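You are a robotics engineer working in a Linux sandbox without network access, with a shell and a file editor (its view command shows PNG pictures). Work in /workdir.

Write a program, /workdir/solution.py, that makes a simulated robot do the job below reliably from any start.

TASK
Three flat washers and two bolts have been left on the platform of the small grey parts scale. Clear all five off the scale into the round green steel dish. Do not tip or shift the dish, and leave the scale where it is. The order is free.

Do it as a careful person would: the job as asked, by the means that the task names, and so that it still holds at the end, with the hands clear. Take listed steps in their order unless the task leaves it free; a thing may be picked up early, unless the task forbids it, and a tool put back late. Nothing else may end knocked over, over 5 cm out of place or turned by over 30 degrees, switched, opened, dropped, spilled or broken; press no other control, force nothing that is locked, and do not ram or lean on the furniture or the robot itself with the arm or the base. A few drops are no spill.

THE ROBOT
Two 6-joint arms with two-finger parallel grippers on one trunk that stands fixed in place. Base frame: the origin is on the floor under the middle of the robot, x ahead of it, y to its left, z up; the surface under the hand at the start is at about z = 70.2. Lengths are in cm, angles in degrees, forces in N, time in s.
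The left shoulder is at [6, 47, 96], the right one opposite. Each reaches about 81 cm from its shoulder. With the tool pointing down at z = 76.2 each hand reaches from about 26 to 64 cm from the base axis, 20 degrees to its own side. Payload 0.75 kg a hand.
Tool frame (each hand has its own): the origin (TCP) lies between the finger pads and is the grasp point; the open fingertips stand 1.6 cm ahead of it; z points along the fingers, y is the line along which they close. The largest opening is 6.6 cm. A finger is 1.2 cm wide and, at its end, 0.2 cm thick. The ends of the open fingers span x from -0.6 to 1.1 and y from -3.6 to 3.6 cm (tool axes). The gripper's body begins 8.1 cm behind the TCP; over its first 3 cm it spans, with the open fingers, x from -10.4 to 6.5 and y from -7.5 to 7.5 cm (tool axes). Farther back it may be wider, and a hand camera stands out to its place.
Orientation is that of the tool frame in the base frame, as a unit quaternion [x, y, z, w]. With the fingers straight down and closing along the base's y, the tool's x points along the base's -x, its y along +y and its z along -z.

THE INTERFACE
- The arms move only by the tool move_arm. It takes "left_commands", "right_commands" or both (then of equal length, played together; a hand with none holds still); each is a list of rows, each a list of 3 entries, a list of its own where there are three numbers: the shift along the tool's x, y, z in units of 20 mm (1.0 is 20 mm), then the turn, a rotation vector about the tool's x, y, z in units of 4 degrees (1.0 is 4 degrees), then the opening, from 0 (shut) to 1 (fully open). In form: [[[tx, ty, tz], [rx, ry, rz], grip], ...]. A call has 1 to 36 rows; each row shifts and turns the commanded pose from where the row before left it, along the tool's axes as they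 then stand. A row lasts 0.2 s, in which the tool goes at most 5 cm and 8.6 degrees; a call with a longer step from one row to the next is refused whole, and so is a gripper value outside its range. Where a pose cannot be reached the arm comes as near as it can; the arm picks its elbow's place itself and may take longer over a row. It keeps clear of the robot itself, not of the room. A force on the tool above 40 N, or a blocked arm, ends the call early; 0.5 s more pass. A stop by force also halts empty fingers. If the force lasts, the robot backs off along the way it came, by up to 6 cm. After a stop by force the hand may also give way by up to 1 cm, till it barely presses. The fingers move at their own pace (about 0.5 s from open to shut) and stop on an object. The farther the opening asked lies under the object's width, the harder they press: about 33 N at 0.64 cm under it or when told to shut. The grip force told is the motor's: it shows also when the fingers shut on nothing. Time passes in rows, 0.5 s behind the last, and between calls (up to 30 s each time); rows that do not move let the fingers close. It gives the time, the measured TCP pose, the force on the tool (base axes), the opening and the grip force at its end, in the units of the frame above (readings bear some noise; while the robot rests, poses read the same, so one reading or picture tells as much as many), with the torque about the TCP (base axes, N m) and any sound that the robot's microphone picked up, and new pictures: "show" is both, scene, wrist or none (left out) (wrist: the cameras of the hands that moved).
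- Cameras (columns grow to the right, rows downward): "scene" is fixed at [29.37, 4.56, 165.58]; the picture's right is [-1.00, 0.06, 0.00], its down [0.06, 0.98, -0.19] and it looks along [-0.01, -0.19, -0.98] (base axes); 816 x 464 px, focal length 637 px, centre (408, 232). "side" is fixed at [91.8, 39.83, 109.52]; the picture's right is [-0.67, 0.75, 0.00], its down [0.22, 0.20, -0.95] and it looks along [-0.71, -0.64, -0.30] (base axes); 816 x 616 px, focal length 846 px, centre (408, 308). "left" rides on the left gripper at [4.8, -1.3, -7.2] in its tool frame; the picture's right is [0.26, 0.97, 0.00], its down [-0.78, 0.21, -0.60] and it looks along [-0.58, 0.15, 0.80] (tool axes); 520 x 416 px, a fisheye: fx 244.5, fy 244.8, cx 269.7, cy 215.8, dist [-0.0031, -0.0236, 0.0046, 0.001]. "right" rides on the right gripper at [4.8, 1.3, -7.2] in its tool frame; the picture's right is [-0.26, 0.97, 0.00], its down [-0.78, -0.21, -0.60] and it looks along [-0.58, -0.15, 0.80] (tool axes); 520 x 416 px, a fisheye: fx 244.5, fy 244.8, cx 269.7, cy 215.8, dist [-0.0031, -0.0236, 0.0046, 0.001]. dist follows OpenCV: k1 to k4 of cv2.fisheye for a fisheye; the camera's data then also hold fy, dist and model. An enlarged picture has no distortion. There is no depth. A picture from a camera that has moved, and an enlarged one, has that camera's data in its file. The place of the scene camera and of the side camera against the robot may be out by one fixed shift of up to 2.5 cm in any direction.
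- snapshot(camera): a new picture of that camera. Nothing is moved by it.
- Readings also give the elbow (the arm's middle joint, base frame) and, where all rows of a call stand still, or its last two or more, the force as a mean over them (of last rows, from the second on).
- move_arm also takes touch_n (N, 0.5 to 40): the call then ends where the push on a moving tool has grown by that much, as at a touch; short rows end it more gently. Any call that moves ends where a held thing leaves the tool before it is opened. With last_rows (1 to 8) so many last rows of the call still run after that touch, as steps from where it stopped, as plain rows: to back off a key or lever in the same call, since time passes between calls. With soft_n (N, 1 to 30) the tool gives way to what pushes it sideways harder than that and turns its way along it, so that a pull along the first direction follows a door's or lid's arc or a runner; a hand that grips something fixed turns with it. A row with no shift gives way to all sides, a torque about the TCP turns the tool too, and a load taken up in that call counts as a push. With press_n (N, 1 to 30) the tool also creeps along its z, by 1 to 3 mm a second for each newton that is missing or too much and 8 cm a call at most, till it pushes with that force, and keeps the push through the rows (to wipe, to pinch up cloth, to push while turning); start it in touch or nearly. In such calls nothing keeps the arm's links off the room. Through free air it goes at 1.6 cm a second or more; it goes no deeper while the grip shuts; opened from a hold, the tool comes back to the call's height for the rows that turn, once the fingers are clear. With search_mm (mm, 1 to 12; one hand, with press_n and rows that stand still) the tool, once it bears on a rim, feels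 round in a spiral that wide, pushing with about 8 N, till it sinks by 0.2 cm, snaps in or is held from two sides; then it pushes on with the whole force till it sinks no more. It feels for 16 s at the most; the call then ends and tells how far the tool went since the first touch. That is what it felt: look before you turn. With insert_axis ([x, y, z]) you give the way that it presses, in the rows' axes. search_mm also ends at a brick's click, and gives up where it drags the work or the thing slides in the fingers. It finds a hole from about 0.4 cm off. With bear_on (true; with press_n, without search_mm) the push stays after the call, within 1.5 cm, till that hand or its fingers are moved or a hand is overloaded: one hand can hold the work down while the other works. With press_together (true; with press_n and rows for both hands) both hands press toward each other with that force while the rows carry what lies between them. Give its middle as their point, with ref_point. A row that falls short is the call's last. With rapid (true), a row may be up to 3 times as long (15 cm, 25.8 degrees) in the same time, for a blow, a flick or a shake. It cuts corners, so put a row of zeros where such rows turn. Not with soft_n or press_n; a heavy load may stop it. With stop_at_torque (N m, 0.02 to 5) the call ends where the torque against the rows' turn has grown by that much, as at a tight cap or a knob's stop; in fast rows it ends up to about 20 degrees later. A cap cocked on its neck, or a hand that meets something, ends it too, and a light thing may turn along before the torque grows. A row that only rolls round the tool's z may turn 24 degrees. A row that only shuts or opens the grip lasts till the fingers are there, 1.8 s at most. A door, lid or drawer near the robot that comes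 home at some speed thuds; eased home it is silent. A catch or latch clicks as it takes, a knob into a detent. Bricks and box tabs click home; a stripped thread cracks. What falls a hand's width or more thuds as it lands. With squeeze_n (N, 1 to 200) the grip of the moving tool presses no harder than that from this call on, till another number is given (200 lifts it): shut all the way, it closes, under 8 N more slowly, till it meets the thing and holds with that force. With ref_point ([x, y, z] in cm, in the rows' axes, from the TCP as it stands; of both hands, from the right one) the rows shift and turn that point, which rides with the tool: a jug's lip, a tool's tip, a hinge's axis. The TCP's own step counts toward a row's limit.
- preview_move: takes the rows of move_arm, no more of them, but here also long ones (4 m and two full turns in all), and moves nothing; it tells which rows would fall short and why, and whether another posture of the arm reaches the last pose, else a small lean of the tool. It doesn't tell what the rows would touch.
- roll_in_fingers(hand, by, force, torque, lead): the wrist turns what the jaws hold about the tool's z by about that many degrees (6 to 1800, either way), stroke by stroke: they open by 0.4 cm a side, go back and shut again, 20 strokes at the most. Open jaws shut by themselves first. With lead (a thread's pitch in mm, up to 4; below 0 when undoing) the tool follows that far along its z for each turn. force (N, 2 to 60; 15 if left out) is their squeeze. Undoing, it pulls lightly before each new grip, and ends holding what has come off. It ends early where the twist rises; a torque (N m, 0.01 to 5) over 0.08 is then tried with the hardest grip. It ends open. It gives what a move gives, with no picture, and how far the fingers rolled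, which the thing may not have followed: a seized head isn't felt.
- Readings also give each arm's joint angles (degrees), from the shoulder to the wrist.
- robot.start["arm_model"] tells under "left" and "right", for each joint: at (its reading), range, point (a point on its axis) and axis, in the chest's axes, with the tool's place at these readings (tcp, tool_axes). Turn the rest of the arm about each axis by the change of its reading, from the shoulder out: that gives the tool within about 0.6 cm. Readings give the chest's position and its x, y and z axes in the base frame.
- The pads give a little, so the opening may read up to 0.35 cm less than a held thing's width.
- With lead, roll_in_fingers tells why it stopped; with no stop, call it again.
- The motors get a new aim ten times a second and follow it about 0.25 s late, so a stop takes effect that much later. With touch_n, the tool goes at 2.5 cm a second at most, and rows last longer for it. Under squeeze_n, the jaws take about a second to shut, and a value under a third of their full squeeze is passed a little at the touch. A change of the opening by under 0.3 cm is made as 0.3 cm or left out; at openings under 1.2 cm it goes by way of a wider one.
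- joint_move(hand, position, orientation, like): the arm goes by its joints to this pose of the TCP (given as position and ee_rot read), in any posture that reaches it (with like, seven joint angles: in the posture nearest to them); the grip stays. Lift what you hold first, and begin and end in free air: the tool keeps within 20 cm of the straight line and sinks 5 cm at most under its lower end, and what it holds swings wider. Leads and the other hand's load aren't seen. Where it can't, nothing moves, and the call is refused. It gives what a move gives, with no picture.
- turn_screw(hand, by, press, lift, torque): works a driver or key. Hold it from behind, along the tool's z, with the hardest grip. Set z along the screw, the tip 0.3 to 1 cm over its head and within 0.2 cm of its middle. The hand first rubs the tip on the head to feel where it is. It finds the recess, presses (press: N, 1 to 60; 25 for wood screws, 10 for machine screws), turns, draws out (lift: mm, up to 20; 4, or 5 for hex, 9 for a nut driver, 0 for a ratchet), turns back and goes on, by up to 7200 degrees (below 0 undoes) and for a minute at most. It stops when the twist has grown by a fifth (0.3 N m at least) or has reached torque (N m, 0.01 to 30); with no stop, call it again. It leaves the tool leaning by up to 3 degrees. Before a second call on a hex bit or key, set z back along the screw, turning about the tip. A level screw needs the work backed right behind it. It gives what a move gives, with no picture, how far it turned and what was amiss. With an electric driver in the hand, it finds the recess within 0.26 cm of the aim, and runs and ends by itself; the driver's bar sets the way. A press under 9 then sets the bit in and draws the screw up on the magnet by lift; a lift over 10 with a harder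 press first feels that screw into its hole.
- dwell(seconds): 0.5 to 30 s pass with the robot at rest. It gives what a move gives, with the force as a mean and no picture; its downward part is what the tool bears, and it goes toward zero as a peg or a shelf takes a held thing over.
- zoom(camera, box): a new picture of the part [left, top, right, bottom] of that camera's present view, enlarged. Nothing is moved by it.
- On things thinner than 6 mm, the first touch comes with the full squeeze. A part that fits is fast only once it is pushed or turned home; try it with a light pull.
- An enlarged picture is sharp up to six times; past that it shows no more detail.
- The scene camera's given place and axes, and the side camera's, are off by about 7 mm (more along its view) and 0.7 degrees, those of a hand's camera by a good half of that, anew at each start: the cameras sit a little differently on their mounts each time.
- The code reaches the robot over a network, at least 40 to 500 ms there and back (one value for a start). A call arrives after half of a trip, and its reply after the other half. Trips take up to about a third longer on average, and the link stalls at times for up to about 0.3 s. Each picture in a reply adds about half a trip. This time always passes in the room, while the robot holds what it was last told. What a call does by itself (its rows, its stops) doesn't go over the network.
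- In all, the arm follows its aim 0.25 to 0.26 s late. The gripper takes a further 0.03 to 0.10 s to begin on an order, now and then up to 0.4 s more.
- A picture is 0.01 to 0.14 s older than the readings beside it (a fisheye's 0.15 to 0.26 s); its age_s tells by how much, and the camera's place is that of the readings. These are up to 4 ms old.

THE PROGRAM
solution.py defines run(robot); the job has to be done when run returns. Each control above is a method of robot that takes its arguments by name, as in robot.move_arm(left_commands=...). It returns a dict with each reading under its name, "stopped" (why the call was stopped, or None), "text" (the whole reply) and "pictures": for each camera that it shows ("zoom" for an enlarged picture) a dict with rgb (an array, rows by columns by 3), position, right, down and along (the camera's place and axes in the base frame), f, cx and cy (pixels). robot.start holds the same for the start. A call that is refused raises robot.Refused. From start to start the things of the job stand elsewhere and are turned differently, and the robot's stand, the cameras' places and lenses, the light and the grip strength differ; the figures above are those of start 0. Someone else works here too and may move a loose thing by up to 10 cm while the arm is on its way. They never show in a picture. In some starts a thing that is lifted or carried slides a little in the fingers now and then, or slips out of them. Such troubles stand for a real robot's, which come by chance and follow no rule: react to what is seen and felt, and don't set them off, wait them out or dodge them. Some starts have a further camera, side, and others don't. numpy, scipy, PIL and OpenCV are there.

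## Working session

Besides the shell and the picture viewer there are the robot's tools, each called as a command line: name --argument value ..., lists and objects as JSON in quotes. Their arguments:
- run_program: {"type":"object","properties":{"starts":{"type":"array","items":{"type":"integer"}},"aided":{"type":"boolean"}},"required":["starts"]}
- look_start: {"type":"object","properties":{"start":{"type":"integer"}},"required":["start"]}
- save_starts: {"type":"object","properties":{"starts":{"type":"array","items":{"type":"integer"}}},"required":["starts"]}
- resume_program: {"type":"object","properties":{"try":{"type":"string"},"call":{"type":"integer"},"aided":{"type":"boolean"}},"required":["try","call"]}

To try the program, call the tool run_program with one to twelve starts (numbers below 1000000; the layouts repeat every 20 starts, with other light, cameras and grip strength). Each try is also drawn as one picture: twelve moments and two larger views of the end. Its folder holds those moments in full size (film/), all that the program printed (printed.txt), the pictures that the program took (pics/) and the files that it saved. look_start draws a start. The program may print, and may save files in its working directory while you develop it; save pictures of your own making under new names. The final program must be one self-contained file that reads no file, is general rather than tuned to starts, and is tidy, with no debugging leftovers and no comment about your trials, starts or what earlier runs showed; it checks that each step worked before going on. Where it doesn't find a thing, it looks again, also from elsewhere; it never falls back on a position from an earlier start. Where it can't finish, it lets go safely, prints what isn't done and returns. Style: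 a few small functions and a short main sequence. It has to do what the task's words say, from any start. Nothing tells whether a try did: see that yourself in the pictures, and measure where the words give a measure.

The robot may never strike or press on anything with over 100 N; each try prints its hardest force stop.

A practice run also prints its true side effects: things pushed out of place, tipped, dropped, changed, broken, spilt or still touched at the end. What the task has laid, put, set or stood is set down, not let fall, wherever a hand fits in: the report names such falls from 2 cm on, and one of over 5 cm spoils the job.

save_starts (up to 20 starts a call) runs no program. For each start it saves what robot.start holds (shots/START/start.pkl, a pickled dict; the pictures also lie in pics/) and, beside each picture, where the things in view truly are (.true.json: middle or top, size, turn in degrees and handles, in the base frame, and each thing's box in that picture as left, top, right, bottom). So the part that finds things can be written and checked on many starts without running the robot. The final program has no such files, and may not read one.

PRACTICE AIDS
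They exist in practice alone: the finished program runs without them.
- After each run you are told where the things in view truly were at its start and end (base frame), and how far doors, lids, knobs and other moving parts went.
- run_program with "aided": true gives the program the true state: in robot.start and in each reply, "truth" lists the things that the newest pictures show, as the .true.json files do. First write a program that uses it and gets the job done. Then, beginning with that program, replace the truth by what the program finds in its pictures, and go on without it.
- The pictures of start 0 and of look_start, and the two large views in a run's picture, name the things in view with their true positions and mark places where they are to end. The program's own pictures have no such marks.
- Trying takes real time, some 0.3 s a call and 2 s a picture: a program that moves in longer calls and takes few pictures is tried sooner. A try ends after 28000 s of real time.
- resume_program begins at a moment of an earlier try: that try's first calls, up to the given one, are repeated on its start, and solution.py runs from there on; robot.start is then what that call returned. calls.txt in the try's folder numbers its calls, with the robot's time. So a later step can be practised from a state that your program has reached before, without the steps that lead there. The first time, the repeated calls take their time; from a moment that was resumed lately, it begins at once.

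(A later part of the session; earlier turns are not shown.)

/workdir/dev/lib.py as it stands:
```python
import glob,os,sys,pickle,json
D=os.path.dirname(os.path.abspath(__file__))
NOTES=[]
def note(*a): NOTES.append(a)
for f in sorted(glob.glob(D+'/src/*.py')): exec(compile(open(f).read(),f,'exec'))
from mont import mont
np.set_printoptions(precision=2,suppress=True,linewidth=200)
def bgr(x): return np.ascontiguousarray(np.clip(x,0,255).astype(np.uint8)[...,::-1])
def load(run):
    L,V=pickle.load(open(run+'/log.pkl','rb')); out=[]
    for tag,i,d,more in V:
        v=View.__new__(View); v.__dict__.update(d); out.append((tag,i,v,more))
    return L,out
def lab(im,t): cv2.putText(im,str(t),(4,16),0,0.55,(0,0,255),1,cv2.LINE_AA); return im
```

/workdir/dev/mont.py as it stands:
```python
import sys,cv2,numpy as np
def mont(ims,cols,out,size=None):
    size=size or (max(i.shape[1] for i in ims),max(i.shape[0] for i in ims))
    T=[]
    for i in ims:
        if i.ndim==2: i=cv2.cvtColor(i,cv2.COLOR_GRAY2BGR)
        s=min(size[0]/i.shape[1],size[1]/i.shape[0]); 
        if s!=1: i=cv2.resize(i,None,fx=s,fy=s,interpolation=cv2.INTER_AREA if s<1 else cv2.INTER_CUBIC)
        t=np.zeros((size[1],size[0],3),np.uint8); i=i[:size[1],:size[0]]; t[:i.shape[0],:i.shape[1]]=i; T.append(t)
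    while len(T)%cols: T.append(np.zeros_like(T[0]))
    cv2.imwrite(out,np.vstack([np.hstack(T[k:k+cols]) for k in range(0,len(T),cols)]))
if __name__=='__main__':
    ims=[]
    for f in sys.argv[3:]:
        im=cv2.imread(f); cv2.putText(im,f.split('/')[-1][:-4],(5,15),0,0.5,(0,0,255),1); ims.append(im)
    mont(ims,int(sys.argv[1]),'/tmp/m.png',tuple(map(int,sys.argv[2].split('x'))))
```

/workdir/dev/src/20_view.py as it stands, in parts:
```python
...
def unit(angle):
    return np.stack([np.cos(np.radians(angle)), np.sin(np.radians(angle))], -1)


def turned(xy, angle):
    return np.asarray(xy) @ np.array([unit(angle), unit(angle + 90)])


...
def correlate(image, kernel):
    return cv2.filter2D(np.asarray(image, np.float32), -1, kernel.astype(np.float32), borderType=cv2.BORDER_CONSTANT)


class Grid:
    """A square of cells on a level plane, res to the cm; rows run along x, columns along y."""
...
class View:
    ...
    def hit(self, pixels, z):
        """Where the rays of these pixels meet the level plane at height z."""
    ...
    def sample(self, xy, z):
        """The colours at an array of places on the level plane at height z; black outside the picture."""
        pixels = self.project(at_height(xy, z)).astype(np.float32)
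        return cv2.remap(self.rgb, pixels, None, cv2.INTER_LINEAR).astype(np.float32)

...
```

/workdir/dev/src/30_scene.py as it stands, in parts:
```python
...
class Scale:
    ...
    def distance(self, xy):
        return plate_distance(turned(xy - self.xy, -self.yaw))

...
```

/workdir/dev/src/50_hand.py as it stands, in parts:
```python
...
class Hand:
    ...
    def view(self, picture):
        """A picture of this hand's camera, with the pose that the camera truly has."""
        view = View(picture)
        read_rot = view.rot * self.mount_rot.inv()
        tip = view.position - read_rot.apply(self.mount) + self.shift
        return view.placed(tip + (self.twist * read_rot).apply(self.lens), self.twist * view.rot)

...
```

```bash
cd /workdir/dev; time python t_parts.py ../runs/006_start2 ../runs/006_start14 ../runs/006_start19; ls ../shots/3 ../shots/3/pics; cat ../shots/3/pics/*scene.true.json | head -c 2500
```

```text
_start2 scenezoom 6  washer [0.72 0.77 0.83] bad 0.37 bolt [0.72 0.71] bad 0.52
_start2 overview 11  washer [0.99 0.95 0.61] bad 0.47 bolt [0.74 0.74] bad 0.52
_start2 washer8 14  washer [0.84 0.34] bad 0.00 bolt [] bad 0.31
_start2 washer3.5 16  washer [0.79 0.4 ] bad 0.00 bolt [] bad 0.29
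_start2 washer0 22  washer [0.89 0.35] bad 0.00 bolt [] bad 0.45
_start2 washer8 41  washer [0.87] bad 0.00 bolt [] bad 0.35
_start2 washer3.5 43  washer [0.8  0.32] bad 0.00 bolt [] bad 0.35
_start2 washer0 48  washer [0.87] bad 0.00 bolt [] bad 0.42
_start2 bolt8 67  washer [] bad 0.31 bolt [0.64] bad 0.60
_start2 bolt3.5 69  washer [] bad 0.00 bolt [0.65] bad 0.32
_start2 bolt1.0 71  washer [] bad 0.00 bolt [0.55] bad 0.29
start14 scenezoom 6  washer [0.92 0.69 0.47] bad 0.00 bolt [0.8  0.78] bad 0.48
start14 overview 11  washer [0.9  0.81 0.99] bad 0.49 bolt [0.76 0.77] bad 0.57
start14 washer8 14  washer [0.4  0.98] bad 0.33 bolt [] bad 0.40
start14 washer3.5 16  washer [0.44 0.98] bad 0.56 bolt [] bad 0.39
start14 washer0 21  washer [0.94] bad 0.00 bolt [] bad 0.36
start14 washer8 40  washer [0.46 0.97 0.43] bad 0.36 bolt [] bad 0.38
start14 washer3.5 42  washer [0.46 0.97 0.39] bad 0.57 bolt [] bad 0.41
start14 washer0 47  washer [0.92] bad 0.00 bolt [] bad 0.38
start14 bolt8 66  washer [] bad 0.36 bolt [0.73] bad 0.28
start14 bolt3.5 68  washer [] bad 0.00 bolt [0.64] bad 0.24
start14 bolt1.0 70  washer [] bad 0.00 bolt [0.59] bad 0.38
start19 scenezoom 6  washer [0.95 0.99 0.98] bad 0.31 bolt [0.81 0.8 ] bad 0.58
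start19 overview 11  washer [0.98 0.93 0.99] bad 0.31 bolt [0.79 0.78] bad 0.58
start19 washer8 14  washer [0.58 0.92] bad 0.43 bolt [] bad 0.31
start19 washer3.5 16  washer [0.53 0.93] bad 0.34 bolt [] bad 0.30
start19 washer0 22  washer [0.3  0.89] bad 0.00 bolt [] bad 0.30
start19 washer8 41  washer [0.49 0.85] bad 0.00 bolt [] bad 0.49
start19 washer3.5 43  washer [0.51 0.87] bad 0.34 bolt [] bad 0.37
start19 washer0 49  washer [0.35 0.88] bad 0.00 bolt [] bad 0.36
start19 bolt8 68  washer [0.37] bad 0.00 bolt [0.78] bad 0.26
start19 bolt3.5 70  washer [0.84] bad 0.00 bolt [0.69] bad 0.21
start19 bolt1.0 72  washer [0.62] bad 0.30 bolt [0.52] bad 0.27
../shots/3:
pics
start.pkl

../shots/3/pics:
000_left.json
000_left.png
000_left.true.json
000_right.json
000_right.png
000_right.true.json
000_scene.json
000_scene.png
000_scene.true.json
000_side.json
000_side.png
000_side.true.json
{"time_s": 0.0, "things": [{"name": "bolt", "centre": [52.7, -4.3, 72.9], "size": [5.8, 2.0, 1.7], "yaw": 50.0, "tilt": 0, "foot_top_z": [72.0, 73.7], "box": [409, 312, 437, 331]}, {"name": "washer dish", "centre": [32.2, 3.1, 72.0], "size": [12.4, 12.4, 3.6], "yaw": -130.0, "tilt": 0, "foot_top_z": [70.2, 73.8], "box": [412, 198, 468, 255]}, {"name": "bolt", "centre": [58.9, -9.4, 72.9], "size": [5.8, 2.0, 1.7], "yaw": 50.0, "tilt": 0, "foot_top_z": [72.0, 73.7], "box": [389, 346, 417, 366]}, {"name": "washer", "centre": [47.5, -9.1, 72.1], "size": [2.4, 2.4, 0.3], "yaw": -40.0, "tilt": 0, "foot_top_z": [72.0, 72.3], "box": [391, 296, 402, 308]}, {"name": "washer", "centre": [51.4, -12.3, 72.1], "size": [2.4, 2.4, 0.3], "yaw": -40.0, "tilt": 0, "foot_top_z": [72.0, 72.3], "box": [378, 317, 390, 329]}, {"name": "washer", "centre": [55.2, -15.5, 72.1], "size": [2.4, 2.4, 0.3], "yaw": -40.0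, "tilt": 0, "foot_top_z": [72.0, 72.3], "box": [365, 338, 377, 350]}, {"name": "parts scale", "centre": [56.1, -9.7, 71.1], "size": [17.0, 22.0, 1.8], "yaw": 51.0, "tilt": 0, "foot_top_z": [70.2, 72.0], "box": [339, 282, 459, 413]}, {"name": "fuel bottle cap", "centre": [65.0, -35.0, 88.6], "size": [3.8, 3.8, 2.0], "yaw": -90.0, "tilt": 0, "foot_top_z": [87.6, 89.6], "box": [235, 401, 263, 428]}, {"name": "fuel bottle", "centre": [65.0, -35.0, 79.7], "size": [7.2, 7.1, 19.0], "yaw": -90.0, "tilt": 0, "foot_top_z": [70.2, 89.2], "box": [239, 391, 298, 437]}, {"name": "parts scale tare button", "centre": [66.2, -10.9, 72.1], "handles": [[66.2, -10.9, 72.3]], "moves": "slides", "axis": [0.0, 0.0, -1.0], "now": -0.0, "shut_open": [0.0, 0.2], "box": [397, 392, 407, 402]}, {"name": "spark plugs carton", "centre": [61.5, 22.5, 72.9], "size": [13.0, 9.0, 5.5], "yaw": -99.0, "tilt": 0, "foot_top_z": [70.2, 75.7], "box": [525, 320, 602, 368]}]}
real	0m28.166s
user	0m24.674s
sys	0m0.531s
```

View /tmp/m.png

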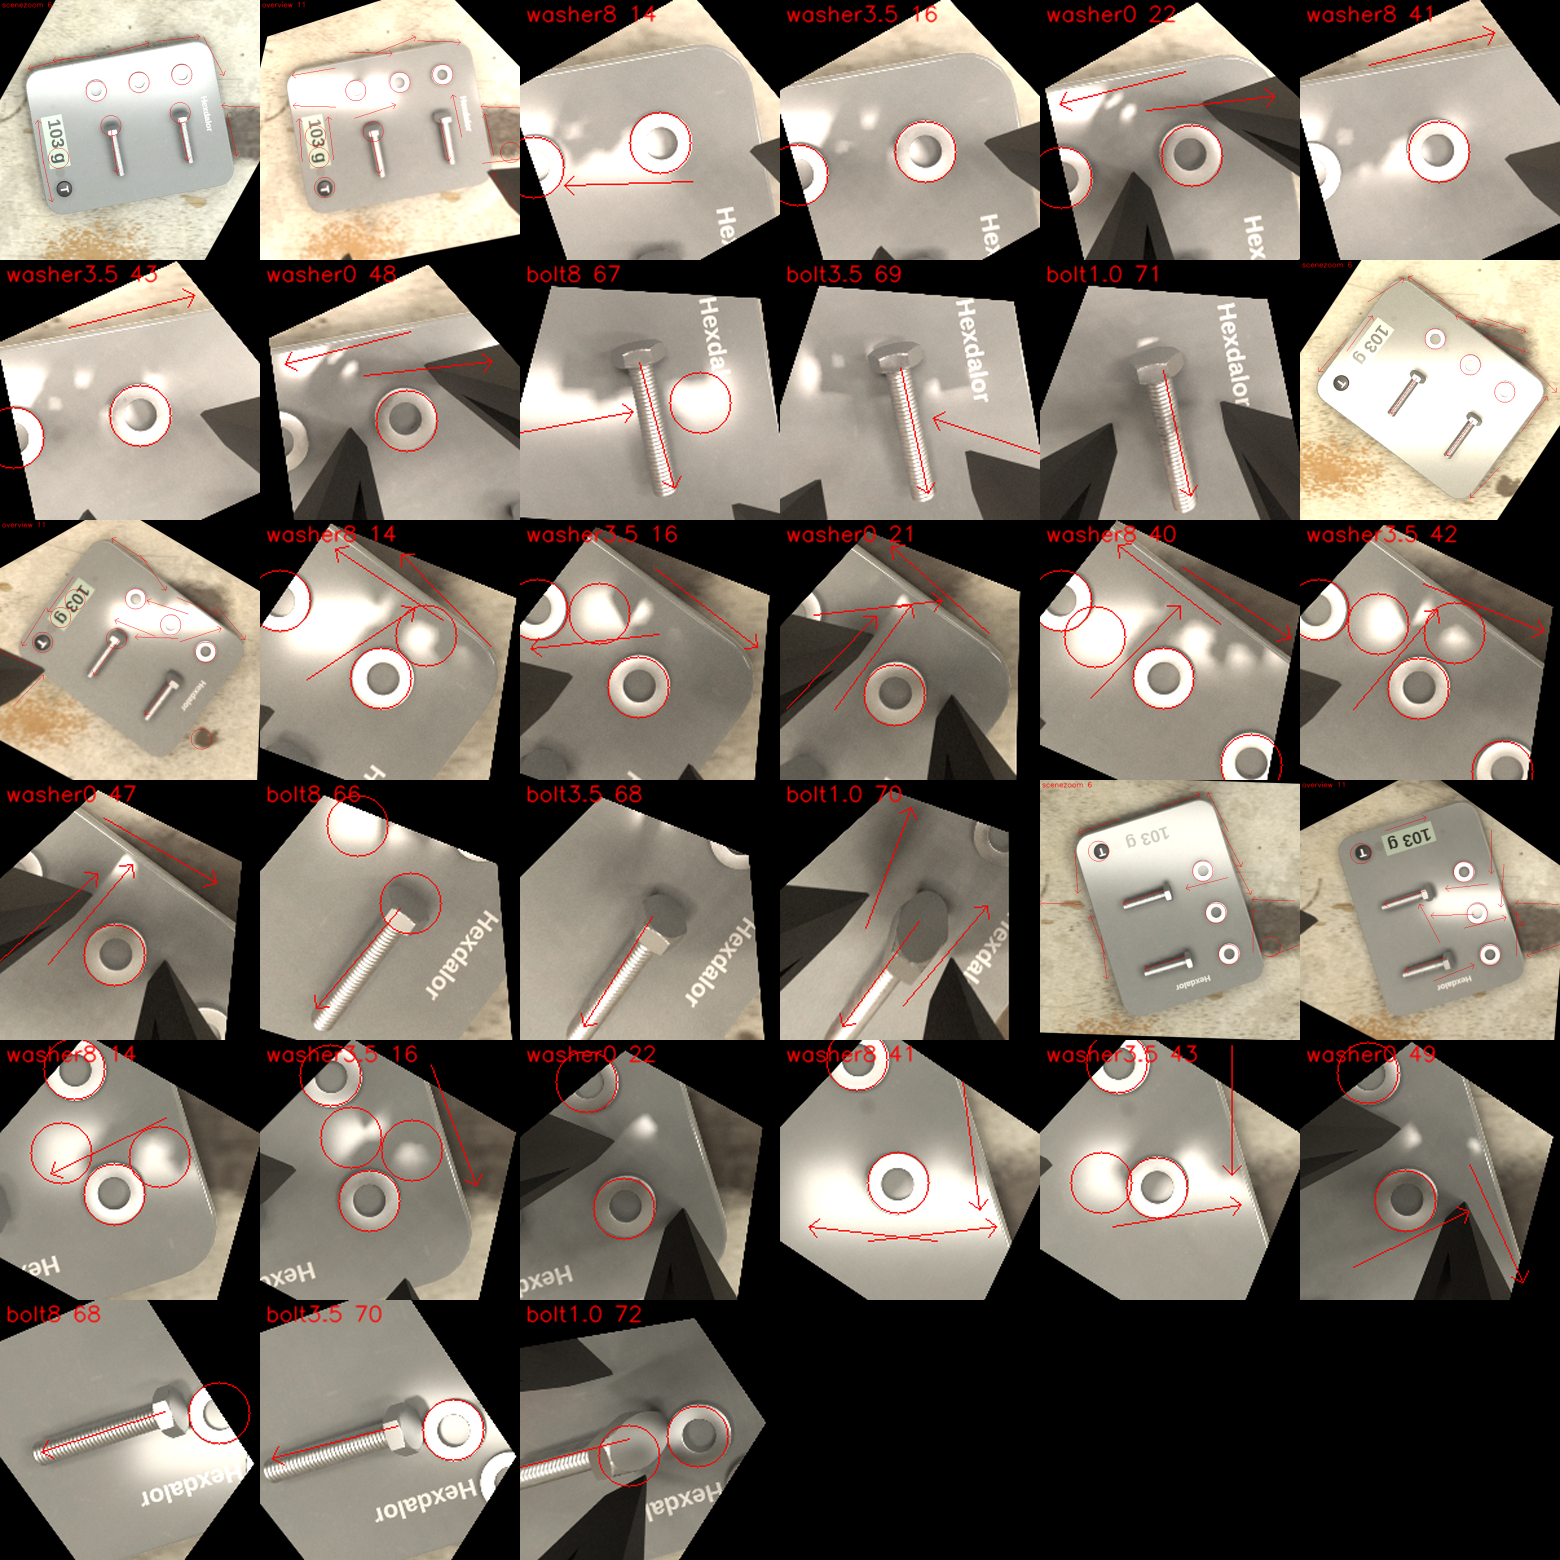

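```bash
cd /workdir/dev; cat > /tmp/a.py <<'E'
import sys; sys.path.insert(0,'/workdir/dev')
from lib import *
ims=[]
for r in (2,14,19):
    L,V=load(f'/workdir/runs/006_start{r}')
    for want in ('bolt1.0','lifted','overdish','indish'):
        c=[x for x in V if x[0]==want][-1]
        ims.append(lab(bgr(c[2].rgb),f'{r} {want}'))
mont(ims,4,'/tmp/m.png',(420,420))
m=L[0][2]['arm_model']['left']; print(m)
E
python /tmp/a.py
```

```text
{'at': [52.28, 18.98, 0.0, 76.49, 0.12, 85.28, 52.21], 'range': [[-175.0, 175.0], [-104.0, 70.0], [0.0, 0.0], [2.0, 178.0], [-175.0, 175.0], [-105.0, 126.0], [-175.0, 175.0]], 'point': [[6.0, 47.0, -4.8], [6.0, 47.0, 0.0], [6.0, 47.0, 0.0], [15.42, 34.83, 26.43], [27.6, 19.08, 24.53], [33.69, 11.21, 23.57], [33.59, 11.3, 13.1]], 'axis': [[0.0, 0.0, -1.0], [0.791, 0.6119, 0.0], [0.0, 0.0, 0.0], [0.791, 0.6119, 0.0], [-0.6091, 0.7874, 0.0953], [0.7908, 0.612, -0.0021], [0.0096, -0.009, 0.9999]], 'slides': [False, False, False, False, False, False, False], 'tcp': [33.5, 11.39, 3.6], 'tool_axes': [[-1.0, 0.0001, 0.0088], [0.0001, 1.0, 0.009], [-0.0088, 0.009, -0.9999]]}
```

View /tmp/m.png

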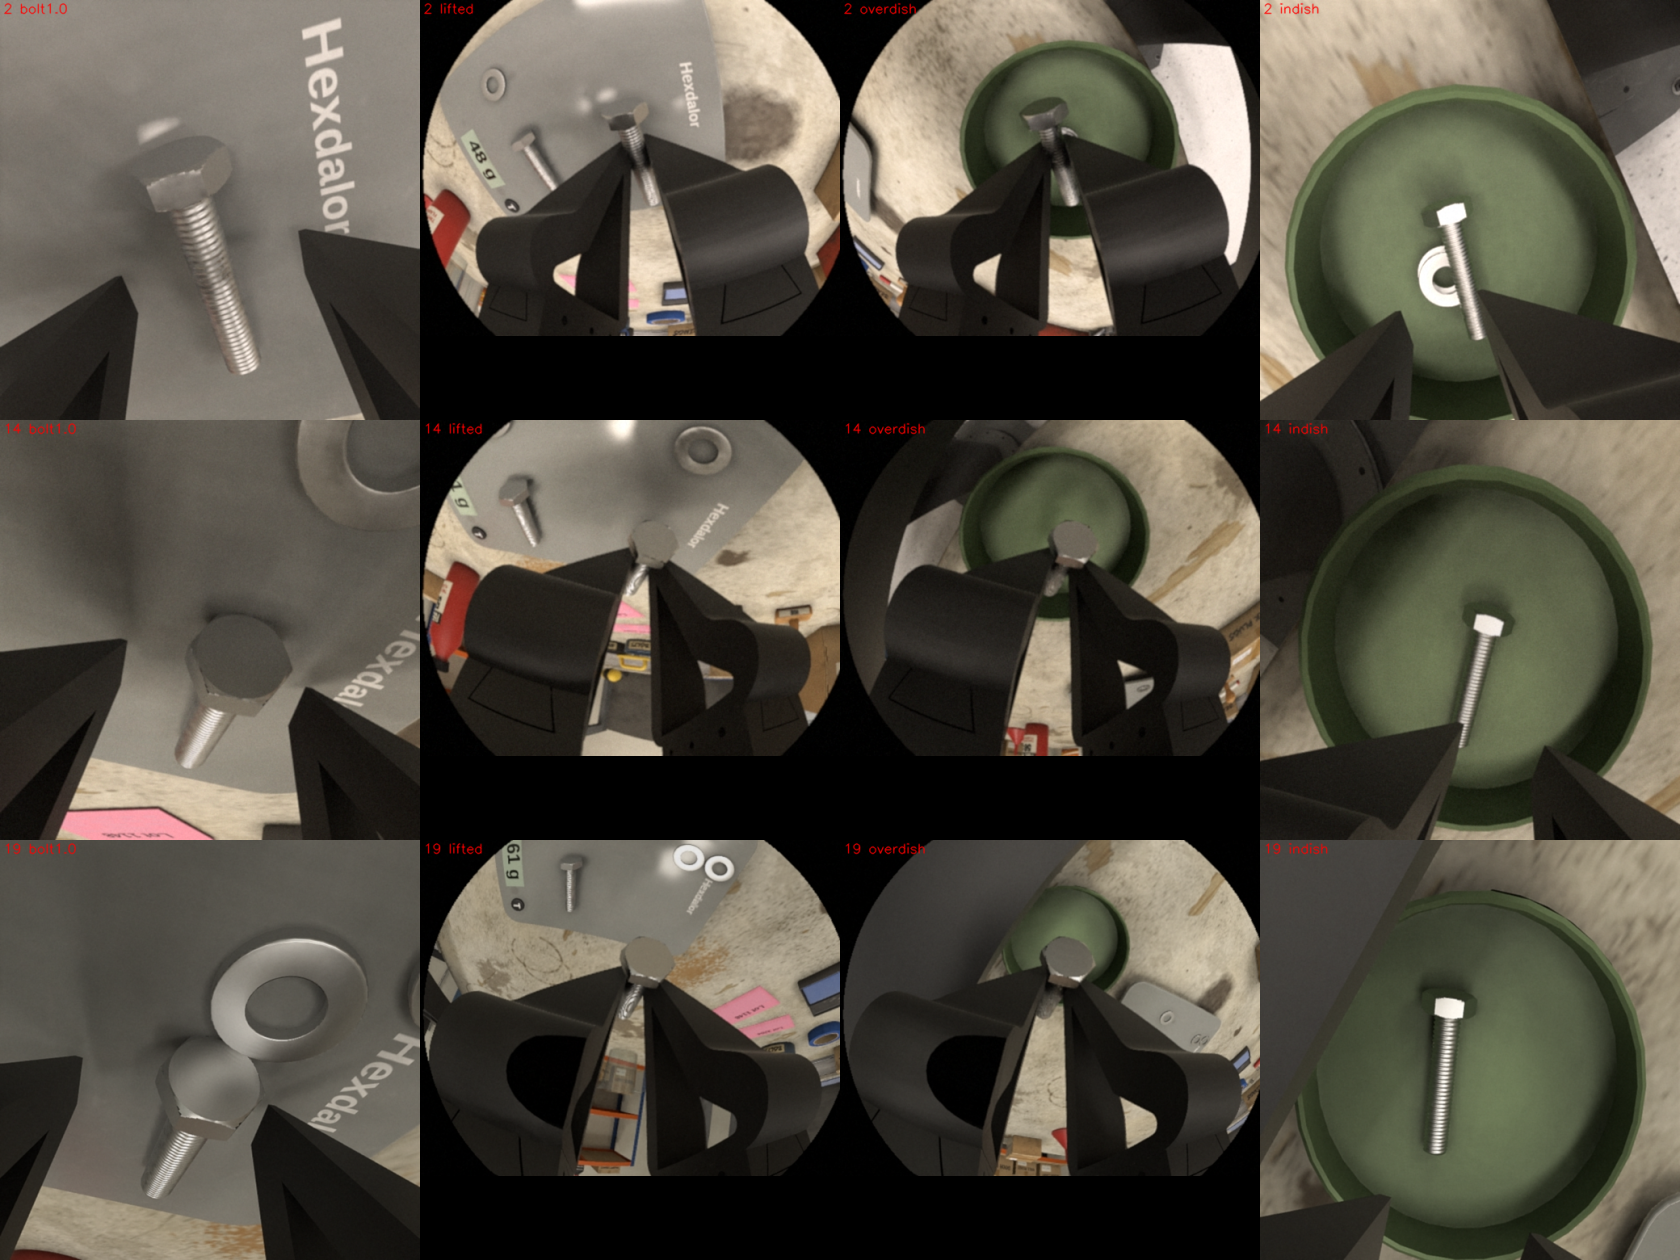

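```bash
cd /workdir/dev; cat > src/45_parts.py <<'E'
# ---------------------------------------------------------------- washers and bolts

WASHER_RADII, WASHER_HEIGHT = (1.2, 0.65), 0.25
SHANK_RADIUS, SHANK_LENGTH, HEAD_LENGTH, HEAD_RADIUS = 0.5, 5.0, 0.75, 0.92
BOLT_AXIS_HEIGHT = 0.7
PART_RES = 20


@dataclass
class Part:
    kind: str
    xy: np.ndarray                                # a washer's middle, or the middle of a bolt's shank
    z: float                                      # of what it lies on
    score: float
    yaw: float = 0.0                              # from a bolt's head to its point


def slope(shade, sigma):
    return ndimage.gaussian_filter(shade, sigma, order=(1, 0)) + 1j * ndimage.gaussian_filter(shade, sigma, order=(0, 1))


def edge_field(shade, sigma, floor):
    """Which way sharp edges run, as complex numbers of doubled angle; all well over floor count alike."""
    fine = slope(shade, sigma)
    sharp = np.maximum(np.abs(fine) - np.abs(slope(shade, 3 * sigma)), 0)
    return np.exp(2j * np.angle(fine)) * sharp ** 2 / (sharp ** 2 + floor ** 2)


def picture_edges(view, grid, z, sigma):
    grey = view.sample(grid.xy, z).mean(-1)
    usable = ndimage.minimum_filter(grey > 0.3 * np.median(grey[grey > 0]), 7)
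    return edge_field(np.log(grey + 8), sigma, 0.006 / sigma) * usable


def agreement(field, template):
    """How well the edges around each cell follow the template's, from -1 to 1."""
    return (correlate(field.real, template.real) + correlate(field.imag, template.imag)) / np.abs(template).sum()


def peaks(grid, score, least, apart):
    top = (score == ndimage.maximum_filter(score, round(2 * apart * grid.res))) & (score > least)
    return list(zip(*np.nonzero(top)))


def washers_in(view, grid, z):
    patch = Grid((0, 0), 1.5, grid.res).xy @ [1, 1j]
    field = picture_edges(view, grid, z + WASHER_HEIGHT, 1.0)
    circles = [np.exp(2j * np.angle(patch) - ((np.abs(patch) - radius) / 0.05) ** 2) for radius in WASHER_RADII]
    score = np.minimum(*[agreement(field, circle) for circle in circles])
    return [Part("washer", grid.xy[cell], z, score[cell]) for cell in peaks(grid, score, 0.2, 1.0)]


def bolt_template(yaw, slant, res):
    """The edges of a lying bolt: its two flanks and its ends. Its picture shifts by slant for each cm of height."""
    patch = Grid((0, 0), 5, res)
    around = unit(np.arange(0, 360, 30))
    ends = -SHANK_LENGTH / 2 + np.array([SHANK_LENGTH, 0, -HEAD_LENGTH])
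    mask = np.zeros(patch.xy.shape[:2], np.uint8)
    for radius, span in ((SHANK_RADIUS, ends[:2]), (HEAD_RADIUS, ends[1:])):
        points = np.array([turned((x, radius * side), yaw) + radius * up * slant for x in span for side, up in around])
        cells = np.round((points[:, ::-1] * res + len(mask) // 2) * 16).astype(np.int32)
        cv2.fillConvexPoly(mask, cv2.convexHull(cells), 1, shift=4)
    outline = edge_field(mask.astype(float), 1.0, 0.1)
    along, across = np.moveaxis(turned(patch.xy, -yaw), -1, 0)
    middle = np.abs(along - 0.3) < 2.0
    return outline * middle * (across > 0), outline * middle * (across < 0), outline * (along < -1.7), outline * (along > 2.3)


def bolts_in(view, grid, z):
    field = picture_edges(view, grid, z + BOLT_AXIS_HEIGHT, 1.6)[::2, ::2]
    coarse = Grid(grid.xy.mean((0, 1)), (len(grid.xy) // 2) / grid.res, grid.res / 2)
    slant = (grid.xy.mean((0, 1)) - view.position[:2]) / (view.position[2] - z - BOLT_AXIS_HEIGHT)
    yaws = np.arange(0, 360, 4)
    comps = np.array([[agreement(field, t) for t in bolt_template(yaw, slant, coarse.res)] for yaw in yaws])
    scores = 0.4 * np.minimum(comps[:, 0], comps[:, 1]) + 0.1 * np.maximum(comps[:, 0], comps[:, 1]) + 0.35 * comps[:, 2] + 0.15 * comps[:, 3]
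    score = scores.max(0)
    out = []
    for cell in peaks(coarse, score, 0.15, 1.2):
        out.append(Part("bolt", coarse.xy[cell], z, score[cell], yaws[scores.argmax(0)[cell]]))
        out[-1].comps = comps[scores.argmax(0)[cell]][:, cell[0], cell[1]]
    return out


E
cat > t_parts.py <<'E'
from lib import *
import time
ims=[]
for run in sys.argv[1:]:
    L,V=load(run)
    for t,i,v,m in V:
        if t not in('scenezoom','overview','washer8','washer3.5','bolt8','bolt3.5','bolt1.0','washer0','indish'): continue
        if t=='indish': continue
        T=[x for x in m[0] if x[0] in('washer','bolt') and x[2]>72]
        sc=[x for x in m[0] if x[0]=='parts scale']
        if t in('scenezoom','overview'): g=Grid(sc[0][1],15,20)
        else: g=Grid(v.hit(v.size/2,72),5,20)
        t0=time.time(); P=washers_in(v,g,72)+bolts_in(v,g,72); s=''
        im=bgr(v.sample(g.xy,72.4)*1.3)
        for kind in('washer','bolt'):
            good=[];bad=[Part('',0,0,0)]
            for p in P:
                if p.kind!=kind: continue
                d=min([np.linalg.norm(p.xy-x[1]-(0.4*unit(x[3]) if kind=='bolt' else 0)) for x in T if x[0]==kind]+[9])
                (good if d<1.2 else bad).append(p)
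                c=((p.xy-g.xy[0,0])*20)[::-1]
                if p.score>.3:
                    if kind=='washer': cv2.circle(im,c.astype(int),24,(0,0,255),1)
                    else: cv2.arrowedLine(im,(c-50*unit(p.yaw)[::-1]).astype(int),(c+50*unit(p.yaw)[::-1]).astype(int),(0,0,255),1)
            b=max(bad,key=lambda p:p.score)
            s+=f' {kind} {np.array([p.score for p in good])} bad {b.score:.2f}'
            if kind=='bolt': s+=' '+' '.join(str(getattr(p,'comps','')) for p in good+[b])
        print(run[-7:],t,i,s); ims.append(lab(im,f'{t} {i}'))
mont(ims[:36],6,'/tmp/m.png',(260,260))
E
time python t_parts.py ../runs/006_start2 ../runs/006_start14 ../runs/006_start19
```

```text
_start2 scenezoom 6  washer [0.71 0.75 0.79] bad 0.31 bolt [0.63 0.61] bad 0.53 [0.88 0.77 0.59 0.2 ] [0.77 0.72 0.59 0.23] [0.79 0.8  0.29 0.22]
_start2 overview 11  washer [0.96 0.91 0.64] bad 0.33 bolt [0.7  0.67] bad 0.39 [0.93 0.79 0.64 0.43] [0.95 0.86 0.49 0.42] [0.72 0.59 0.15 0.19]
_start2 washer8 14  washer [0.83 0.3 ] bad 0.00 bolt [] bad 0.19 [ 0.27  0.2  -0.04  0.67]
_start2 washer3.5 16  washer [0.76 0.34] bad 0.00 bolt [] bad 0.22 [ 0.2   0.1   0.46 -0.  ]
_start2 washer0 22  washer [0.84 0.3 ] bad 0.00 bolt [] bad 0.28 [0.53 0.33 0.26 0.06]
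_start2 washer8 41  washer [0.83] bad 0.00 bolt [] bad 0.23 [0.37 0.38 0.12 0.02]
_start2 washer3.5 43  washer [0.78 0.25] bad 0.00 bolt [] bad 0.24 [ 0.32  0.26  0.3  -0.  ]
_start2 washer0 48  washer [0.86 0.21] bad 0.00 bolt [] bad 0.33 [0.52 0.48 0.19 0.09]
_start2 bolt8 67  washer [] bad 0.00 bolt [0.53] bad 0.27 [0.68 0.75 0.47 0.11] [0.34 0.36 0.02 0.63]
_start2 bolt3.5 69  washer [] bad 0.00 bolt [0.48] bad 0.16 [0.63 0.6  0.39 0.3 ] [ 0.04 -0.    0.45 -0.  ]
_start2 bolt1.0 71  washer [] bad 0.00 bolt [0.4] bad 0.19 [0.41 0.49 0.42 0.28] [0.83 0.11 0.03 0.34]
start14 scenezoom 6  washer [0.89 0.69 0.48] bad 0.27 bolt [0.68 0.64] bad 0.50 [0.74 0.7  0.65 0.68] [0.6  0.84 0.68 0.52] [0.8  0.78 0.22 0.24]
start14 overview 11  washer [0.89 0.81 0.95] bad 0.33 bolt [0.64 0.71] bad 0.36 [0.88 0.88 0.51 0.12] [0.94 0.9  0.55 0.41] [0.45 0.85 0.17 0.2 ]
start14 washer8 14  washer [0.37 0.93] bad 0.22 bolt [] bad 0.22 [ 0.21  0.21 -0.    0.78]
start14 washer3.5 16  washer [0.39 0.94] bad 0.25 bolt [] bad 0.25 [ 0.34  0.42  0.22 -0.06]
start14 washer0 21  washer [0.87] bad 0.00 bolt [] bad 0.29 [0.34 0.61 0.21 0.12]
start14 washer8 40  washer [0.43 0.93 0.41] bad 0.20 bolt [] bad 0.25 [0.23 0.15 0.16 0.72]
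start14 washer3.5 42  washer [0.44 0.94 0.37] bad 0.23 bolt [] bad 0.27 [0.39 0.29 0.08 0.54]
start14 washer0 47  washer [0.88] bad 0.00 bolt [] bad 0.27 [0.35 0.3  0.26 0.15]
start14 bolt8 66  washer [] bad 0.00 bolt [0.56] bad 0.22 [0.73 0.62 0.58 0.28] [0.32 0.16 0.07 0.64]
start14 bolt3.5 68  washer [] bad 0.21 bolt [0.49] bad 0.15 [0.73 0.84 0.22 0.27] [0.   0.   0.43 0.  ]
start14 bolt1.0 70  washer [] bad 0.00 bolt [0.46] bad 0.33 [0.67 0.5  0.53 0.06] [0.32 0.28 0.44 0.22]
start19 scenezoom 6  washer [0.89 0.93 0.93] bad 0.23 bolt [0.73 0.7 ] bad 0.34 [0.91 0.94 0.59 0.41] [0.91 0.91 0.51 0.47] [ 0.61  0.59  0.2  -0.2 ]
start19 overview 11  washer [0.93 0.87 0.94] bad 0.22 bolt [0.7  0.72] bad 0.40 [0.93 0.91 0.51 0.46] [0.95 0.9  0.52 0.54] [0.54 0.87 0.21 0.18]
start19 washer8 14  washer [0.52 0.87] bad 0.00 bolt [] bad 0.29 [0.27 0.16 0.55 0.03]
start19 washer3.5 16  washer [0.49 0.87] bad 0.21 bolt [] bad 0.26 [0.2  0.22 0.47 0.  ]
start19 washer0 22  washer [0.28 0.86] bad 0.00 bolt [] bad 0.26 [0.13 0.83 0.27 0.22]
start19 washer8 41  washer [0.47 0.79] bad 0.00 bolt [] bad 0.17 [0.1  0.06 0.1  0.68]
start19 washer3.5 43  washer [0.48 0.83] bad 0.00 bolt [] bad 0.20 [0.1  0.13 0.08 0.8 ]
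start19 washer0 49  washer [0.31 0.84] bad 0.00 bolt [] bad 0.31 [0.49 0.53 0.13 0.15]
start19 bolt8 68  washer [0.35] bad 0.00 bolt [0.74] bad 0.16 [0.85 0.87 0.66 0.56] [ 0.   -0.02  0.47  0.  ]
start19 bolt3.5 70  washer [0.79] bad 0.00 bolt [0.58] bad 0.19 [0.69 0.76 0.42 0.54] [0.   0.   0.55 0.  ]
start19 bolt1.0 72  washer [0.55] bad 0.00 bolt [0.44] bad 0.28 [ 0.56  0.59  0.43 -0.  ] [0.28 0.45 0.21 0.32]
real	1m20.744s
user	1m15.509s
sys	0m4.801s
```

```bash
cd /workdir/dev; cat > /tmp/a.py <<'E'
import sys; sys.path.insert(0,'/workdir/dev')
from lib import *
for s in range(20):
    T={}
    for f in glob.glob(f'/workdir/shots/{s}/pics/*.true.json'):
        for t in json.load(open(f))['things']: T[(t['name'],tuple(t['centre']))]=t
    T=list(T.values()); g=lambda n:[t for t in T if t['name']==n]
    S=g('parts scale')[0]; sc=Scale(np.array(S['centre'][:2]),S['yaw']); D=np.array(g('washer dish')[0]['centre'][:2])
    P=np.array([t['centre'][:2] for t in g('washer')+g('bolt')])
    o=f"{s} scale {sc.xy} {S['yaw']} dish {D} gap {sc.distance(D)-6.2:.1f}"
    for n in('fuel bottle','spark plugs carton'):
        if g(n):
            b=np.array(g(n)[0]['centre'][:2]); o+=f" | {n[:5]} {b} toscale {sc.distance(b):.1f} toparts {np.linalg.norm(P-b,axis=1).min():.1f} todish {np.linalg.norm(D-b):.0f}"
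    print(o, set(t['name'] for t in T)-{'washer','bolt','fuel bottle','spark plugs carton','parts scale','washer dish','fuel bottle cap','parts scale tare button'})
E
python /tmp/a.py; python mont.py 3 544x310 ../shots/{0,4,7,11,14,19}/pics/000_scene.png
```

```text
0 scale [50.7 -8.9] 9.0 dish [30.1 -0.8] gap 4.6 | fuel  [ 65. -35.] toscale 17.3 toparts 27.2 todish 49 | spark [61.5 22.5] toscale 20.3 toparts 27.0 todish 39 {'funnel'}
1 scale [50.5 -7.3] 51.0 dish [25.5  8.3] gap 12.0 | fuel  [ 60. -40.] toscale 21.0 toparts 28.8 todish 59 | spark [56.5 17.5] toscale 14.7 toparts 21.6 todish 32 {'right tool box latch'}
2 scale [ 50.6 -16. ] 10.0 dish [26.1  4.7] gap 12.8 | fuel  [ 60. -40.] toscale 14.3 toparts 23.5 todish 56 | spark [56.5 17.5] toscale 21.5 toparts 27.7 todish 33 {'funnel', 'right tool box latch'}
3 scale [56.1 -9.7] 51.0 dish [32.2  3.1] gap 9.4 | fuel  [ 65. -35.] toscale 13.8 toparts 21.8 todish 50 | spark [61.5 22.5] toscale 21.0 toparts 28.2 todish 35 set()
4 scale [51.9 -8.7] 61.0 dish [26.1 -4.6] gap 7.5 | fuel  [ 60. -35.] toscale 14.6 toparts 22.0 todish 46 | spark [56.5 22.5] toscale 21.1 toparts 28.0 todish 41 {'funnel', 'hose clips carton'}
5 scale [49.6 -1. ] 30.0 dish [25.2  3.1] gap 6.1 | fuel  [ 60. -35.] toscale 23.7 toparts 31.8 todish 52 | spark [56.5 22.5] toscale 11.7 toparts 19.1 todish 37 set()
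6 scale [ 46.6 -12.3] 14.0 dish [ 26.5 -11. ] gap 4.5 | fuel  [ 60. -35.] toscale 14.3 toparts 24.0 todish 41 {'funnel', 'hose clips carton'}
7 scale [ 41.6 -20.5] 3.0 dish [ 22.6 -13.1] gap 3.9 | fuel  [ 55. -40.] toscale 10.6 toparts 20.9 todish 42 {'corner bead crimper', 'crimper anvil', 'left tool box latch', 'crimper jaws', 'tool box lid', 'rubber mallet'}
8 scale [56.7 -9.1] 61.0 dish [24.6  7.2] gap 18.8 | fuel  [ 60. -35.] toscale 13.9 toparts 20.3 todish 55 | spark [56.5 22.5] toscale 20.0 toparts 27.3 todish 35 {'funnel'}
9 scale [55.5 -7. ] 16.0 dish [ 29.6 -14. ] gap 12.1 | fuel  [ 60. -35.] toscale 17.2 toparts 25.2 todish 37 | spark [56.5 22.5] toscale 17.3 toparts 23.2 todish 45 {'right tool box latch'}
10 scale [51.4 -0.6] 19.0 dish [24.5 -6.7] gap 12.7 | fuel  [ 60. -35.] toscale 24.3 toparts 32.4 todish 45 | spark [56.5 22.5] toscale 10.6 toparts 17.6 todish 43 {'right tool box latch'}
11 scale [ 49.2 -14. ] 19.0 dish [ 25.8 -11.3] gap 6.6 | fuel  [ 60. -40.] toscale 17.1 toparts 25.9 todish 45 | spark [56.5 17.5] toscale 19.3 toparts 26.3 todish 42 {'funnel', 'hose clips carton'}
12 scale [52.9 -3.1] 27.0 dish [30.  -2.5] gap 5.6 | fuel  [ 65. -30.] toscale 18.5 toparts 26.7 todish 45 | spark [61.5 27.5] toscale 18.8 toparts 26.1 todish 44 {'funnel'}
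13 scale [46.7 -8.6] -21.0 dish [25.5  7.2] gap 10.8 | fuel  [ 60. -35.] toscale 16.8 toparts 26.7 todish 55 | spark [56.5 22.5] toscale 21.5 toparts 25.7 todish 35 {'right tool box latch'}
14 scale [56.4  2. ] -37.0 dish [25.2 14.4] gap 17.7 | fuel  [ 60. -30.] toscale 19.2 toparts 29.4 todish 56 | spark [56.5 27.5] toscale 12.4 toparts 16.9 todish 34 {'right tool box latch'}
15 scale [44.  3.] 0.0 dish [25.8 15.8] gap 4.1 | spark [56.5 27.5] toscale 14.6 toparts 21.3 todish 33 {'right tool box latch'}
16 scale [44. -2.] 0.0 dish [25.5 -4.6] gap 3.8 | fuel  [ 60. -35.] toscale 23.8 toparts 34.0 todish 46 | spark [56.5 22.5] toscale 14.6 toparts 21.3 todish 41 set()
17 scale [49.7 -4.5] -16.0 dish [25.7 -1. ] gap 9.3 | fuel  [ 60. -35.] toscale 19.1 toparts 29.4 todish 48 | spark [56.5 22.5] toscale 16.8 toparts 21.2 todish 39 set()
18 scale [ 49.1 -12.6] 38.0 dish [24.7 -1.9] gap 7.5 | fuel  [ 60. -35.] toscale 13.4 toparts 21.4 todish 48 {'funnel', 'hose clips carton'}
19 scale [44.2 -3.2] -72.0 dish [22.6 -0.7] gap 2.9 | fuel  [ 55. -30.] toscale 20.3 toparts 27.1 todish 44 | spark [51.5 27.5] toscale 19.7 toparts 23.9 todish 40 {'funnel', 'right tool box latch'}
```

View /tmp/m.png

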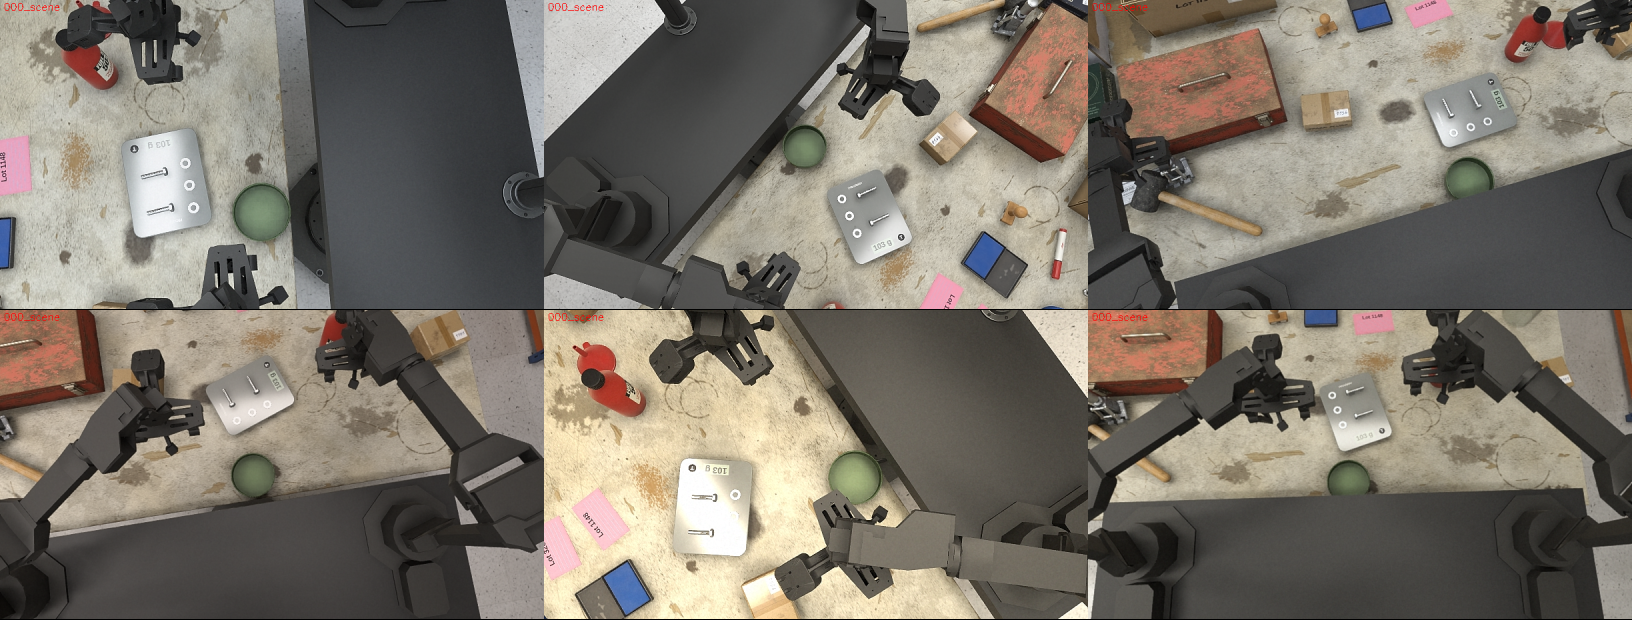

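```bash
cd /workdir; grep -h preview runs/006_start19/notes.txt | head -4 | cut -c1-900; grep -h STOPPED runs/006*/notes.txt; sed -n 1,60p runs/006_start14/notes.txt | cut -c1-150; ls runs/006_start14; head -5 runs/006_start14/calls.txt | cut -c1-200
```

```text
[28] preview 0 8 [23.37 -0.67] {'stopped': None, 'text': "left hand would fall short: row 3, 4 (row 3: the arm would meet the robot's body; short by 1.9 cm and 6.0 degrees; no clear posture reaches the last pose from here; it does with the tool turned by [-9.0, 29.0, -3.0] degrees about the base axes)", 'left hand would fall short': "row 3, 4 (row 3: the arm would meet the robot's body; short by 1.9 cm and 6.0 degrees; no clear posture reaches the last pose from here; it does with the tool turned by [-9.0, 29.0, -3.0] degrees about the base axes)"}
[29] preview 30 8 [23.37 -0.67] {'stopped': None, 'text': "left hand would fall short: row 5, 6, 7, 8 (row 5: the arm would meet the robot's body; short by 0.7 cm and 4.0 degrees; no clear posture reaches the last pose from here; it does with the tool turned by [7.0, 29.0, -3.0] degrees about the base axes)", 'left hand would fall short': "row 5, 6, 7, 8 (row 5: the arm would meet the robot's body; short by 0.7 cm and 4.0 degrees; no clear posture reaches the last pose from here; it does with the tool turned by [7.0, 29.0, -3.0] degrees about the base axes)"}
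[30] preview 60 8 [23.37 -0.67] {'stopped': None, 'text': "left hand would fall short: row 9, 10, 11, 12, 13 (row 9: the arm would meet the robot's body; short by 0.7 cm and 7.0 degrees; no clear posture reaches the last pose from here; it does with the tool turned by [10.0, 11.0, -1.0] degrees about the base axes)", 'left hand would fall short': "row 9, 10, 11, 12, 13 (row 9: the arm would meet the robot's body; short by 0.7 cm and 7.0 degrees; no clear posture reaches the last pose from here; it does with the tool turned by [10.0, 11.0, -1.0] degrees about the base axes)"}
[55] preview 0 2 [23.37 -0.67] {'stopped': None, 'text': 'every row is in reach', 'every row is in reach': ''}
[50] STOPPED stopped in row 7 (left hand): the held thing left the tool; the commanded pose is now the measured one
[1] play l tip [ 35.25  22.52 100.57] lag [ 0.01 -0.01  0.01] w 6.60 Fz -3.50
[2] play l tip [30.99 46.88 98.89] lag [-0.01 -0.12 -0.1 ] w 6.60 Fz 5.00
[3] play r tip [ 33.68 -10.92 101.94] lag [ 0.03 -0.01 -0.06] w 6.60 Fz 3.60
[4] play r tip [ 30.99 -47.05  98.79] lag [-0.01 -0.05 -0.2 ] w 6.60 Fz 3.90
[5] spot_scale 1.80
[5] spot_dish 1.00
[6] k 1.01
[6] spot_dish 1.00
[8] play l tip [52.42  5.26 91.28] lag [0.08 0.23 0.15] w 4.99 Fz -5.80
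[9] fingertips left [array([ 1.8 , -3.56]), array([1.8 , 2.52])] [-1.75  0.64  1.58]
[10] locate 232 217 [ 0.69 -1.11  0.08  2.25 -0.83 -2.76]
[10] found itself left [ 0.6  -1.12  0.01] [ 2.25 -0.83 -2.76]
[11] TARGET washer left [56.84  9.71] -36.26 9
[12] play l tip [56.93  9.45 80.18] lag [-0.14 -0.1   0.09] w 3.80 Fz 0.30
[13] locate 34 30 [ 0.15 -0.03 -0.08  0.17  0.47 -0.15]
[13] found itself left [ 0.68 -1.15 -0.13] [ 2.41 -0.36 -2.92]
[15] play l tip [57.13  9.4  75.93] lag [ 0.07 -0.15  0.34] w 3.80 Fz 2.90
[17] play l tip [57.01  9.52 73.31] lag [ 0.01 -0.17  0.55] w 3.80 Fz 5.20
[19] play l tip [56.93  9.59 72.16] lag [-0.12 -0.13  0.62] w 3.80 Fz 8.30
[20] play l tip [57.02  9.51 72.16] lag [-0.03 -0.21  1.02] w 3.80 Fz 11.30
[20] touch [-0.04 -0.04  0.07] [ 0.04 -0.05 -0.21]
[22] play l tip [57.13  9.25 72.24] lag [ 0.08 -0.47  1.1 ] w 0.00 Fz 10.20
[24] play l tip [56.25  9.92 74.41] lag [-0.81  0.38 -2.69] w 0.00 Fz -8.50
[24] LIFTED washer 0.00
[26] play l tip [31.56 13.66 76.74] lag [ 0.12  0.26 -0.76] w 0.00 Fz -6.90
[27] preview 0 9 [25.43 13.4 ] {'stopped': None, 'text': "left hand would fall short: row 4 (row 4: the arm would meet the robot's body; short by 1.0 
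[28] preview 30 9 [25.43 13.4 ] {'stopped': None, 'text': "left hand would fall short: row 8 (row 8: the arm would meet the robot's body; short by 0.8
[29] preview 60 9 [25.43 13.4 ] {'stopped': None, 'text': 'every row is in reach', 'every row is in reach': ''}
[30] play l tip [25.96 13.2  76.25] lag [ 0.52 -0.2   0.25] w 0.00 Fz -0.10
[31] locate 42 41 [-0.09  0.38 -0.1  -1.17  0.37 -1.53]
[31] found itself left [ 0.43 -1.04 -0.17] [ 1.22 -0.05 -4.45]
[33] play l tip [25.6  13.65 72.42] lag [0.16 0.24 0.42] w 0.00 Fz 6.50
[34] play l tip [25.5  13.39 71.35] lag [0.23 0.23 0.36] w 0.00 Fz 6.20
[35] play l tip [25.53 13.31 71.32] lag [0.26 0.15 0.33] w 0.99 Fz 6.00
[36] play l tip [25.15 13.97 80.09] lag [-0.28  0.56 -0.91] w 0.99 Fz -9.30
[37] TARGET washer left [53.86  5.7 ] -40.80 10
[38] play l tip [54.    5.35 80.27] lag [-0.08 -0.15  0.17] w 3.80 Fz 0.20
[39] locate 68 57 [ 0.17 -0.21 -0.01  0.74 -0.45  1.24]
[39] found itself left [ 0.73 -1.03 -0.18] [ 1.98 -0.46 -3.21]
[41] play l tip [54.34  5.27 76.33] lag [ 0.26 -0.23  0.73] w 3.80 Fz 4.70
[43] play l tip [53.84  5.56 72.82] lag [ 0.01 -0.17  0.44] w 3.80 Fz 5.40
[45] play l tip [53.96  5.48 72.12] lag [-0.11 -0.19  0.45] w 3.80 Fz 7.20
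[46] play l tip [54.08  5.42 72.11] lag [ 0.01 -0.25  0.84] w 3.80 Fz 9.70
[46] touch [-0.01 -0.08  0.  ] [-0.02 -0.03 -0.57]
[48] play l tip [54.05  5.2  72.1 ] lag [-0.02 -0.47  0.83] w 2.21 Fz 9.20
[50] STOPPED stopped in row 7 (left hand): the held thing left the tool; the commanded pose is now the measured one
[50] LIFTED washer 0.00
[52] play l tip [31.45 13.54 76.65] lag [ 0.01  0.14 -0.85] w 0.00 Fz -6.50
[53] preview 0 10 [25.43 13.4 ] {'stopped': None, 'text': "left hand would fall short: row 3 (row 3: the arm would meet the robot's body; short by 1.3
[54] preview 30 10 [25.43 13.4 ] {'stopped': None, 'text': "left hand would fall short: row 8 (row 8: the arm would meet the robot's body; short by 0.
[55] preview 60 10 [25.43 13.4 ] {'stopped': None, 'text': 'every row is in reach', 'every row is in reach': ''}
[56] play l tip [25.8  13.32 76.26] lag [ 0.37 -0.09  0.26] w 0.00 Fz 2.30
[57] locate 42 41 [-0.11  0.17 -0.03 -0.89  0.36 -1.21]
[57] found itself left [ 0.48 -1.07 -0.17] [ 1.07 -0.14 -4.42]
[59] play l tip [25.64 13.59 72.32] lag [0.21 0.19 0.32] w 0.00 Fz 6.10
[60] play l tip [25.55 13.31 71.49] lag [0.32 0.09 0.41] w 0.00 Fz 4.60
[61] play l tip [25.5  13.21 71.47] lag [ 0.27 -0.    0.39] w 0.99 Fz 4.40
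[62] play l tip [25.19 13.91 80.1 ] lag [-0.25  0.51 -0.9 ] w 0.99 Fz -9.90
[63] TARGET bolt left [61.86  4.72] -36.81 33
[64] play l tip [61.77  4.67 80.87] lag [-0.09 -0.06  0.54] w 3.80 Fz 3.60
calls.txt
film
film.png
log.pkl
notes.txt
pics
printed.txt
solution.py
1 1.0 s move_arm
2 3.6 s move_arm
3 4.5 s move_arm
4 7.9 s move_arm
5 7.9 s snapshot
```

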